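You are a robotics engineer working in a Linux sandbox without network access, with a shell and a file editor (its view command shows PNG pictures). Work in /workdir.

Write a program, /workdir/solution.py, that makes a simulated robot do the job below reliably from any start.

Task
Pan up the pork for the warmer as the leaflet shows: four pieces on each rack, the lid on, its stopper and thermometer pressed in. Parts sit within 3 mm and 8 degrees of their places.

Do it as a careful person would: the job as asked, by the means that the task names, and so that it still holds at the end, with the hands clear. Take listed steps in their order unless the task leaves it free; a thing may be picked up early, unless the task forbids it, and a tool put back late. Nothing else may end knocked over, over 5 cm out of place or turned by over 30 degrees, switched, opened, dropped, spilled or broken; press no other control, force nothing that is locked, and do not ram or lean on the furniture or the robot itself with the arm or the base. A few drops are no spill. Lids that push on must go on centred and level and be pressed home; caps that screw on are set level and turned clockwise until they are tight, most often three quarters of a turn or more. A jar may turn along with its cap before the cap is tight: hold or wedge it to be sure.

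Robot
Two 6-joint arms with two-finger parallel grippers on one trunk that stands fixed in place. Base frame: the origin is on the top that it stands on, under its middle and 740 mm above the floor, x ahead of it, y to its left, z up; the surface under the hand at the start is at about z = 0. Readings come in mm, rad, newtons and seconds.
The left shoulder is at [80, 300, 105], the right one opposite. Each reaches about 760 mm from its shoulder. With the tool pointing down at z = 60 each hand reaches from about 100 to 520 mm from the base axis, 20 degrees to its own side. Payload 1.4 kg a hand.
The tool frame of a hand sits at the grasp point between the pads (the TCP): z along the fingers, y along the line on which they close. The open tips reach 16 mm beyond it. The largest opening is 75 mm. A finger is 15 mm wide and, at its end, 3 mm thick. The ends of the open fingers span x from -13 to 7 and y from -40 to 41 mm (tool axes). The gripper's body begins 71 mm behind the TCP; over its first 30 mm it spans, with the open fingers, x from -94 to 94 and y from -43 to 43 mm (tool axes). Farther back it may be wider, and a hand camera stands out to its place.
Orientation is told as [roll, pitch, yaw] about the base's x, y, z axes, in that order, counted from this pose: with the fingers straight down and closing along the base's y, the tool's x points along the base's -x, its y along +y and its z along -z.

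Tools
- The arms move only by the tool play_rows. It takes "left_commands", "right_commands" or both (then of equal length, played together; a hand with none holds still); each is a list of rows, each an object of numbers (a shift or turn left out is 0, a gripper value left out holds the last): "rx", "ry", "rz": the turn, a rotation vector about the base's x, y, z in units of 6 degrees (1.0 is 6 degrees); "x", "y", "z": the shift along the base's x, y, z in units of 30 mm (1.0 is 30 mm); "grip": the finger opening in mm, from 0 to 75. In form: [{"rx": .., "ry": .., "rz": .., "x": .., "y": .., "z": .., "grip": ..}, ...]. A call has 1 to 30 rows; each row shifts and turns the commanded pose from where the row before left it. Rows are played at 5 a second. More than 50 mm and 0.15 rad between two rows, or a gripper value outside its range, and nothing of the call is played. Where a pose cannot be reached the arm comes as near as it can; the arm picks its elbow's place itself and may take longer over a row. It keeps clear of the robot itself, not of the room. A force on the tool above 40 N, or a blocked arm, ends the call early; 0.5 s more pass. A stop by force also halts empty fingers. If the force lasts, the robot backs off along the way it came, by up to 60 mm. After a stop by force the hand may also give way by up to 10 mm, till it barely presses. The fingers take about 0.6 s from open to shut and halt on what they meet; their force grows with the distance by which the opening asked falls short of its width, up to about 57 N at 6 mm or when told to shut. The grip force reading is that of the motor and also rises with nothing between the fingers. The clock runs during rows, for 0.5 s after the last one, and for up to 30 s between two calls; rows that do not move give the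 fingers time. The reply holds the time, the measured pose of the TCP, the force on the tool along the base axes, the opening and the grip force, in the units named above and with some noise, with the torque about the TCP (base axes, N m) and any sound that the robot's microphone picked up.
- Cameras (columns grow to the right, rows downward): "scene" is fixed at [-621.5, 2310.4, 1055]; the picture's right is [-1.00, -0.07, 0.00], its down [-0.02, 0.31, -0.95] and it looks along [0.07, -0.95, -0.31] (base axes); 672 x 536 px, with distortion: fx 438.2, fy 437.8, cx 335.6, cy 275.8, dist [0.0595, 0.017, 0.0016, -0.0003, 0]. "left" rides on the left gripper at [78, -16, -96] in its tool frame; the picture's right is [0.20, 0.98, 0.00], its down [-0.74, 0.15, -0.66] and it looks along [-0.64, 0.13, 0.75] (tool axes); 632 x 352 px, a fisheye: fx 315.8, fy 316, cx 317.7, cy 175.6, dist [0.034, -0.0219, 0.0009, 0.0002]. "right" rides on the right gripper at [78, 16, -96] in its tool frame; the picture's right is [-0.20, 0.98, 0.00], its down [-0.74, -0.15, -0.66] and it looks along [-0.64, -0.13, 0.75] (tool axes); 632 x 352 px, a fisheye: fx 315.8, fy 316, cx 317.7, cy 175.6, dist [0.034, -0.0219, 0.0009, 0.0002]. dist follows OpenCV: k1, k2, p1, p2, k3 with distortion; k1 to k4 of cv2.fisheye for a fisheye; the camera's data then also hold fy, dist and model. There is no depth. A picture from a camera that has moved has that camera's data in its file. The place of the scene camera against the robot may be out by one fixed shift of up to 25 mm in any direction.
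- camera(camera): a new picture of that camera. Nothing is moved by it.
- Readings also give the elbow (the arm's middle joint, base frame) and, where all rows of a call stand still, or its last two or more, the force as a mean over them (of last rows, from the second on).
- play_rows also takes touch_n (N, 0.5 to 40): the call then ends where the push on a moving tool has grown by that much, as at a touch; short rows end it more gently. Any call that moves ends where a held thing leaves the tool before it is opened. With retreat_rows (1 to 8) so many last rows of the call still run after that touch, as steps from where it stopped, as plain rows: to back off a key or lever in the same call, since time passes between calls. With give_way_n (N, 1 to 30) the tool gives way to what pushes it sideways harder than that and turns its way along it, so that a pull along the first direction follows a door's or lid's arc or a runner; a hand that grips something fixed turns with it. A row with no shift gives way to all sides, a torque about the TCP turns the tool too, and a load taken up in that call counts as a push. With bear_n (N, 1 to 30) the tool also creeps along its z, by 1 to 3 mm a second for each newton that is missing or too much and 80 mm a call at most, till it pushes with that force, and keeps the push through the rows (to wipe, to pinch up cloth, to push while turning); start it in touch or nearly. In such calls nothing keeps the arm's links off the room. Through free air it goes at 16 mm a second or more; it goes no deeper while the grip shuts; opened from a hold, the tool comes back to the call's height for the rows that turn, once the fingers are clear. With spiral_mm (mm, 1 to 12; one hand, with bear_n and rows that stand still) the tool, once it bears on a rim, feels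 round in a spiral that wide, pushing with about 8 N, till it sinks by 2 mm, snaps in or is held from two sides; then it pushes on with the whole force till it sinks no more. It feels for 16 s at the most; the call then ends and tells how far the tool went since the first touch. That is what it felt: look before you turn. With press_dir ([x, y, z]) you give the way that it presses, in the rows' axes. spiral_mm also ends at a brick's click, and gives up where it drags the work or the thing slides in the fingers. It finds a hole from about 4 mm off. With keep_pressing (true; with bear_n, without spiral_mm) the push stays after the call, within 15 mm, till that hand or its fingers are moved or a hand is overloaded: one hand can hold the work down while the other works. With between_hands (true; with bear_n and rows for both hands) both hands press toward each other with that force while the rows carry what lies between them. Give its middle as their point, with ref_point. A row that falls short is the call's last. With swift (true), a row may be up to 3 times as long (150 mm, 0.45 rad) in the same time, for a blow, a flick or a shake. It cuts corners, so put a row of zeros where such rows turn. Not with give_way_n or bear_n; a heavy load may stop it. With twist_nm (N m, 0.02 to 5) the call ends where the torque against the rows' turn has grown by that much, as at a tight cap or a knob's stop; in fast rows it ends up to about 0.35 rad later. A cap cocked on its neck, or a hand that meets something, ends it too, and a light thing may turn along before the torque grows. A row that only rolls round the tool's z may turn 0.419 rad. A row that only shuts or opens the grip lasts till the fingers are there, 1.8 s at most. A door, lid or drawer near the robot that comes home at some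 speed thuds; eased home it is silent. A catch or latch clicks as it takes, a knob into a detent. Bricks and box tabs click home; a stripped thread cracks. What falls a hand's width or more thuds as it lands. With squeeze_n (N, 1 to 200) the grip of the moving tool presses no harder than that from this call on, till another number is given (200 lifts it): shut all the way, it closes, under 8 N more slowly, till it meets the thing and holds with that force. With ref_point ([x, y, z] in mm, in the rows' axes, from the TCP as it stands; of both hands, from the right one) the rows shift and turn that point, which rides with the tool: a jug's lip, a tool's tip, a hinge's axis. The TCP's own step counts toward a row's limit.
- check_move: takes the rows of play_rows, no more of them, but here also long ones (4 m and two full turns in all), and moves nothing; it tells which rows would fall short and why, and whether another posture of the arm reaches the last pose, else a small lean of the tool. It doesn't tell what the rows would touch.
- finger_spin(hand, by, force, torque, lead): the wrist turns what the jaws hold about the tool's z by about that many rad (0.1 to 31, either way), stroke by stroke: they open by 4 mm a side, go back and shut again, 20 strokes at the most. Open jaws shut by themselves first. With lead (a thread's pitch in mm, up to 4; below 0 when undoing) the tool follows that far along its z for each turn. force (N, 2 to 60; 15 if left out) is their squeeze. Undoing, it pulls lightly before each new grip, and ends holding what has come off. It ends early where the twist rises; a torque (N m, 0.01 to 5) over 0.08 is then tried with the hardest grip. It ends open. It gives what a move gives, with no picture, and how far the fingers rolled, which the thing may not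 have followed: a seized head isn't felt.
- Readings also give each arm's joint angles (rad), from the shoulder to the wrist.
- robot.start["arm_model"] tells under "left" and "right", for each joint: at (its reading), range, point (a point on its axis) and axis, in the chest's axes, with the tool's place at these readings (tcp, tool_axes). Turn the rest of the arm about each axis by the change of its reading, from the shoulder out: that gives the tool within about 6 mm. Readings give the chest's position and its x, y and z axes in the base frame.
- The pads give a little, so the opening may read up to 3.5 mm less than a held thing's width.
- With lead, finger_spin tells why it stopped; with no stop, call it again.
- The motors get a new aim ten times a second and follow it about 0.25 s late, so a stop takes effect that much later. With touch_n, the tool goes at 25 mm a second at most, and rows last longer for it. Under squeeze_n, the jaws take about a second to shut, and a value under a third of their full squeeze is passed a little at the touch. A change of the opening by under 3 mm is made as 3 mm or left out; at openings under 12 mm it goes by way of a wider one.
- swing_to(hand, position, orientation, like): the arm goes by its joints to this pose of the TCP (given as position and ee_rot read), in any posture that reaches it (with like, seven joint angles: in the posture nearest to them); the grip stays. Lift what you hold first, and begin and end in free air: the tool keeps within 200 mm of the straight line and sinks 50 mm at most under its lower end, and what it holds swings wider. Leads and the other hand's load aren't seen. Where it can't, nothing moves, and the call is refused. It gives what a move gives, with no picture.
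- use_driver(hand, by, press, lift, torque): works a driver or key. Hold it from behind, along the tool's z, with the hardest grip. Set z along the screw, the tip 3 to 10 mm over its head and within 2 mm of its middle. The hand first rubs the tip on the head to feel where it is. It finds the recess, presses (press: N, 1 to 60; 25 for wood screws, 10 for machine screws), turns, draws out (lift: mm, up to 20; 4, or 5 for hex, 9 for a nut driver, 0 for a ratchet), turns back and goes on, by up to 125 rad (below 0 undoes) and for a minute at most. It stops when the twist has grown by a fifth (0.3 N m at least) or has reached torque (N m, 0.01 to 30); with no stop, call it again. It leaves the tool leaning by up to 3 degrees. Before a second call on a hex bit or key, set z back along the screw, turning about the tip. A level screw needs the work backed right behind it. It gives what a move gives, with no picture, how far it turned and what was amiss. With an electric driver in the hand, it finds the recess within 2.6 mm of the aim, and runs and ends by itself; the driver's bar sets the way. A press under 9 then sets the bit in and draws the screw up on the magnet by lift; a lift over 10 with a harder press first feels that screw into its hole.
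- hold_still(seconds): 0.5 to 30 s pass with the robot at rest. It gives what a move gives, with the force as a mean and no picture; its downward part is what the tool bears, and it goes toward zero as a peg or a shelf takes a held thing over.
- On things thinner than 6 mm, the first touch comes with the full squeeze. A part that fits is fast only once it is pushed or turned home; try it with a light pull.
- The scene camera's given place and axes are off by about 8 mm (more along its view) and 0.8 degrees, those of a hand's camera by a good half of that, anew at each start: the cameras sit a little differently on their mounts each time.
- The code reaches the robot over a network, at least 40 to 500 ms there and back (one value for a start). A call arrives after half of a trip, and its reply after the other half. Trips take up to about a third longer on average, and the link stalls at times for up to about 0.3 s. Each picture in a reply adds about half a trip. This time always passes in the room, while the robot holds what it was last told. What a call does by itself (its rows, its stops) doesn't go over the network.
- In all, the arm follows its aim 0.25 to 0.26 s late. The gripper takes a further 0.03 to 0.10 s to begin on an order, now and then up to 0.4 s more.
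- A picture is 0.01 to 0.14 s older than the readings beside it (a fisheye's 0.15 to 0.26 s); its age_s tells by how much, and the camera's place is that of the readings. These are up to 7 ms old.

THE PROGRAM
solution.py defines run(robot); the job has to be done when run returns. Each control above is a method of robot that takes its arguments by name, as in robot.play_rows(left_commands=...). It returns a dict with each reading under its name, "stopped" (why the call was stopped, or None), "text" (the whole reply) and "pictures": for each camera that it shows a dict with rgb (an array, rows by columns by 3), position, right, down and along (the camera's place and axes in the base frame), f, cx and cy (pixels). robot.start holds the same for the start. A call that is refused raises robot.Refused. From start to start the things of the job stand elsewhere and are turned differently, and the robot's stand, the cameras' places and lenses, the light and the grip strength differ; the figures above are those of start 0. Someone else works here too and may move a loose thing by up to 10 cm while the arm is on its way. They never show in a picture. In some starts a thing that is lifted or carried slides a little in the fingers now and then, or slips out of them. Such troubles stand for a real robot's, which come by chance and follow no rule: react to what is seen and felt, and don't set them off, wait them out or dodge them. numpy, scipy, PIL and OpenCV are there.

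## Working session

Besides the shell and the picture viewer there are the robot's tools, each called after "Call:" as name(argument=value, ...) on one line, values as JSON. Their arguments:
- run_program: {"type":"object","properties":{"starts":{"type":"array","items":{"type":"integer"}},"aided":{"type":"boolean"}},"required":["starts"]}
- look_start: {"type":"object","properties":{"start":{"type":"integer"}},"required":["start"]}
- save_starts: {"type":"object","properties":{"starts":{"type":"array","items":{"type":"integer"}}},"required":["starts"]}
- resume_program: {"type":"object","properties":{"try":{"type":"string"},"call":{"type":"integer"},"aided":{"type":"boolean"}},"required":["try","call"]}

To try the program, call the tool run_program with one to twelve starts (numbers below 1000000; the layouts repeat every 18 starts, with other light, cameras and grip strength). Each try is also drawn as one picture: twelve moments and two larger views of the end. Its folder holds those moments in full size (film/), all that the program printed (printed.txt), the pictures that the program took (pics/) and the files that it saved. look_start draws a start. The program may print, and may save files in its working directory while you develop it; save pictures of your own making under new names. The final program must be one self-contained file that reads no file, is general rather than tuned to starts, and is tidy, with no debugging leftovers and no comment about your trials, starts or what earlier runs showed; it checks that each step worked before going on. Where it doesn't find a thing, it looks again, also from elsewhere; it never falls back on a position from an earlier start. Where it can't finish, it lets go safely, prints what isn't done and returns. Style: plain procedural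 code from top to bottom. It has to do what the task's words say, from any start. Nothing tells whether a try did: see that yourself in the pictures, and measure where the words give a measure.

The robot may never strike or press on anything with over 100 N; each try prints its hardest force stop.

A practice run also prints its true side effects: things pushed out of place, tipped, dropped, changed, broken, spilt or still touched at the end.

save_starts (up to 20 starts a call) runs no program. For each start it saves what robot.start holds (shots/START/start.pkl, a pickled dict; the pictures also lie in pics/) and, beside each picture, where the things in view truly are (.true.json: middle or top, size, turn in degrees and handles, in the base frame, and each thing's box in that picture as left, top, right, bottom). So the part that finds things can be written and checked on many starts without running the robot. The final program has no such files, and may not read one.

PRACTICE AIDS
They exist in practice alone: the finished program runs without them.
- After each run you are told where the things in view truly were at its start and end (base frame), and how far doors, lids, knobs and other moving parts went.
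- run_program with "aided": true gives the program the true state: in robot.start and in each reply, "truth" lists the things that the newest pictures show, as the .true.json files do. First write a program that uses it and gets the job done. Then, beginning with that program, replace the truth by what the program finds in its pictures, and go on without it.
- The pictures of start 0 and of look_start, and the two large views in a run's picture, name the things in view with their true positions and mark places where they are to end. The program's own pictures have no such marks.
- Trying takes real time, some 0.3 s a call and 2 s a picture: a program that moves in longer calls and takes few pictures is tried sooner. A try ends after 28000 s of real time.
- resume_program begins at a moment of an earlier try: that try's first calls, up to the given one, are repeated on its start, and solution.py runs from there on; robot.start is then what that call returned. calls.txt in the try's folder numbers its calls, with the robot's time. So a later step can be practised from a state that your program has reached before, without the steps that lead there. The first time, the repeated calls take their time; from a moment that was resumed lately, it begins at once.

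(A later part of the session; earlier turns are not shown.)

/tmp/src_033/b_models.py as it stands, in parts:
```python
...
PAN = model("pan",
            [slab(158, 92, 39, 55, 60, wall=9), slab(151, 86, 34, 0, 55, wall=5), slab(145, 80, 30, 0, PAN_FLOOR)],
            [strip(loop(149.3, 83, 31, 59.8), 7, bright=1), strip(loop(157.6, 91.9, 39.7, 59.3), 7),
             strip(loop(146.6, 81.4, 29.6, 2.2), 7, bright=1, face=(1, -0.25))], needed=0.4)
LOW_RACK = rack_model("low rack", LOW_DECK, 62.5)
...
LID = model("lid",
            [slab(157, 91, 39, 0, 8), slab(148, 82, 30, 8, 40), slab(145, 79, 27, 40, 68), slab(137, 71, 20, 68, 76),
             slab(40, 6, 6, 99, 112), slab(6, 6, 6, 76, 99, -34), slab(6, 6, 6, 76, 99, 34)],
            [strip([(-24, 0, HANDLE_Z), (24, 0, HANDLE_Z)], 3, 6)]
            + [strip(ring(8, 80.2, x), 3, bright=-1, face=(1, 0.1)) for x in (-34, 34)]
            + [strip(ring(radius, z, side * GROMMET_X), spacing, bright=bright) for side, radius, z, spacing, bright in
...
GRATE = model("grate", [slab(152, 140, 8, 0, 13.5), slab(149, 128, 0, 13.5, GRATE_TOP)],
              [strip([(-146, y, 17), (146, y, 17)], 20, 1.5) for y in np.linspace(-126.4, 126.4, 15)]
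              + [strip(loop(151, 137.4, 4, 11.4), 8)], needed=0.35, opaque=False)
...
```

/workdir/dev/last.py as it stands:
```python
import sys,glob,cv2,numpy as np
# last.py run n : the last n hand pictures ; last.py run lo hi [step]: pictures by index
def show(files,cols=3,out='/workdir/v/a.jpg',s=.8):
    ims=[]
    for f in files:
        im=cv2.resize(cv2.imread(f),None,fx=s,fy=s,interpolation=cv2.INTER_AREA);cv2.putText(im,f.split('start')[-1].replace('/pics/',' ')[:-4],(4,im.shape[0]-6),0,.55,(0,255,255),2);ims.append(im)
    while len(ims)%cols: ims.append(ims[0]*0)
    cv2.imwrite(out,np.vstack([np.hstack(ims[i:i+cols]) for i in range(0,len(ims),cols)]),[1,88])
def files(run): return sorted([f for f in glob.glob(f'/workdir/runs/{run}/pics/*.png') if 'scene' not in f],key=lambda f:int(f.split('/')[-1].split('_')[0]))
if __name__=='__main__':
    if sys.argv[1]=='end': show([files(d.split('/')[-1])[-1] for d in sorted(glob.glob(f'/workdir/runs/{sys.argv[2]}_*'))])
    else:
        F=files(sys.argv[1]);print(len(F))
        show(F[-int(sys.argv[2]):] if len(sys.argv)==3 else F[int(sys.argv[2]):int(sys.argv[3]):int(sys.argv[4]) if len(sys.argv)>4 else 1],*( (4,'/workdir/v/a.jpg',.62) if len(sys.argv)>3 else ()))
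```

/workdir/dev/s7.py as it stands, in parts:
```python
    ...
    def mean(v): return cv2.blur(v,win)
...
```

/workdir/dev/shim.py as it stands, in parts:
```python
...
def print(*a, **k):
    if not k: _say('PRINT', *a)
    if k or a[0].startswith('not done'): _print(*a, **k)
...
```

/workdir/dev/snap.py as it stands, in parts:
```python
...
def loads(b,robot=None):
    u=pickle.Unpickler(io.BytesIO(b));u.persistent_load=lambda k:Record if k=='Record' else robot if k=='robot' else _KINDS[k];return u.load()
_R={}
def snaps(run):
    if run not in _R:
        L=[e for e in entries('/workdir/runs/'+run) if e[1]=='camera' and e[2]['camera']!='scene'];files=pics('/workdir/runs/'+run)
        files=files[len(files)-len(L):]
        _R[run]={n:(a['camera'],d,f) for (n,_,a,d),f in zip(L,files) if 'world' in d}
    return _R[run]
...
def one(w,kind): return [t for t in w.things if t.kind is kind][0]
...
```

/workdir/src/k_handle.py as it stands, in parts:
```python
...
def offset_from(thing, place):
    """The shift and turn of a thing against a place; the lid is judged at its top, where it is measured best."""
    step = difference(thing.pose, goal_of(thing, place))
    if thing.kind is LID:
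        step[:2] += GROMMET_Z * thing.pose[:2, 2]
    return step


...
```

```bash
cd /workdir; cat > dev/drift.py <<'EOF'
from snap import *
import glob,sys
np.set_printoptions(precision=1,suppress=True,linewidth=220)
R=[]
for d in sorted(sum([glob.glob(f'/workdir/runs/{p}_*') for p in sys.argv[1:]],[])):
    run=d.split('/')[-1];L=open(d+'/dev.txt').read().split('\n');num=lambda l:int(l.split()[0][1:])
    lidp=[num(l) for l in L if ' PLAN ' in l and ' lid ' in l];the=[num(l) for l in L if ' PLACED thermometer' in l]
    if not lidp or not the: continue
    S=snaps(run);ns=sorted(S);w0=loads(S[min(k for k in ns if k>lidp[-1])][1]['world']);w1=loads(S[ns[-1]][1]['world'])
    tr={}
    for k in ns:
        for u in S[k][1].get('truth',[]): tr[u['name']]=u
    true=np.array(tr['domed pan lid']['centre'][:2])-tr['small roaster pan']['centre'][:2]
    ref=lambda w:one(w,LOW_RACK).pose[:2,3] if one(w,LOW_RACK).place else one(w,GRATE).pose[:2,3]
    drift=(one(w1,PAN).pose[:2,3]-ref(w1))-(one(w0,PAN).pose[:2,3]-ref(w0));lid=one(w1,LID)
    R.append(np.r_[true,offset_from(lid,lid.place)[:2],drift]);print(run,R[-1]);__import__('snap')._R.pop(run)
R=np.array(R);print('mean',R.mean(0));print('slope est/true',(R[:,:2]*R[:,2:4]).sum()/(R[:,:2]**2).sum(),'slope drift/true',(R[:,:2]*R[:,4:]).sum()/(R[:,:2]**2).sum())
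EOF
OMP_NUM_THREADS=1 timeout 100 python3 dev/drift.py 031 027
```

```text
027_start104 [ 1.  -2.   0.1 -0.3  0.2  0.3]
027_start109 [ 0.  -3.  -0.3 -1.4  0.1  0.1]
027_start200 [-1.   0.  -0.9 -0.5 -0.4 -0.3]
027_start201 [ 0.  -1.  -1.   0.7  0.3  0.9]
027_start202 [ 0.  -1.  -0.1 -0.7  0.1  0.2]
027_start203 [ 0.  -2.  -0.9 -1.2  0.6  0.5]
027_start204 [ 2.  -1.   1.9  0.5 -0.9 -0.3]
027_start205 [ 2.   1.   1.1  0.9  0.5 -0.6]
027_start207 [ 1.  -2.   0.3 -2.  -0.3  0.1]
027_start208 [ 0.  -2.  -0.6 -1.1  0.  -1.3]
031_start221 [ 1.  -2.   1.5 -0.7 -0.5 -0.2]
031_start222 [ 2.  -1.  -0.5 -0.1  0.8 -0.3]
031_start223 [ 1.   1.   0.2  0.2 -0.1  0.3]
031_start224 [ 0.  -1.  -0.7 -1.6  0.1  0.1]
031_start225 [-1.  -2.  -1.  -1.8  0.  -0. ]
031_start227 [-1.   1.  -1.   0.7  0.5  0.2]
031_start228 [-3.   0.  -2.5  1.5  0.4 -1. ]
031_start229 [ 1.  -3.   1.2 -2.6 -0.6  0.4]
031_start230 [ 2.  -2.   1.2 -0.4 -1.  -0.6]
031_start231 [ 2.  -1.   0.6  0.3  0.1 -0.7]
031_start232 [ 0.  -1.  -0.4 -0.6 -0.   0.1]
mean [ 0.4 -1.1 -0.1 -0.5 -0.  -0.1]
slope est/true 0.568905856797464 slope drift/true -0.02879320508176041
```

```bash
cd /workdir; cmp solution.py runs/034_start135/solution.py && echo "same as tried"; grep -n -i "truth\|open(\|pickle\|debug\|_RESUME" solution.py; grep -c "held thing left" runs/034_*/printed.txt | grep -v ":0"; grep -l "not done" runs/034_*/printed.txt; OMP_NUM_THREADS=1 python3 dev/last.py end 034
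```

```text
same as tried
runs/034_start127/printed.txt:2
runs/034_start131/printed.txt:1
runs/034_start133/printed.txt:2
```

View /workdir/runs/034_start128/film.png

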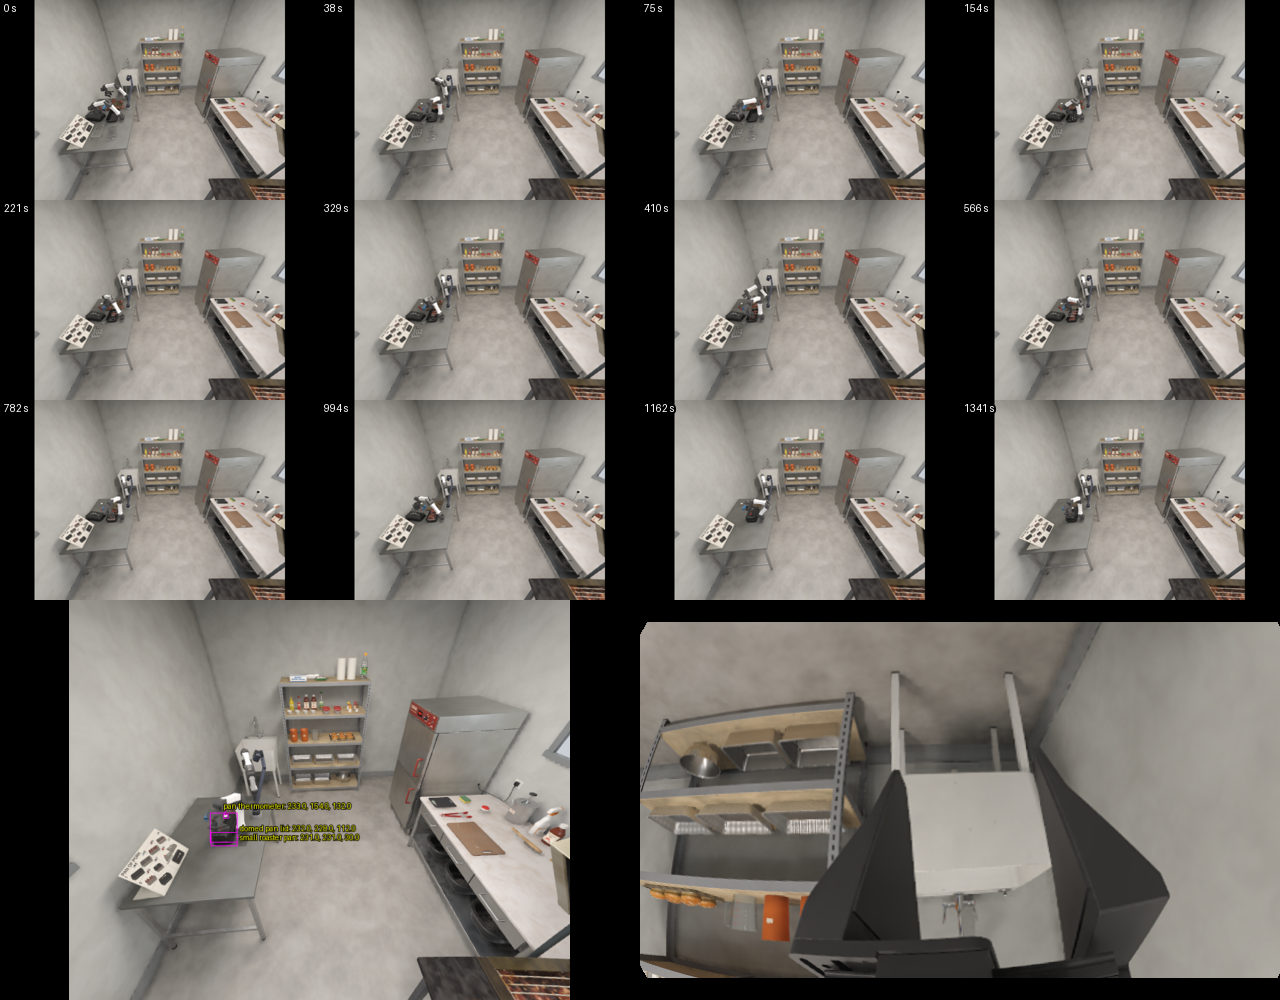

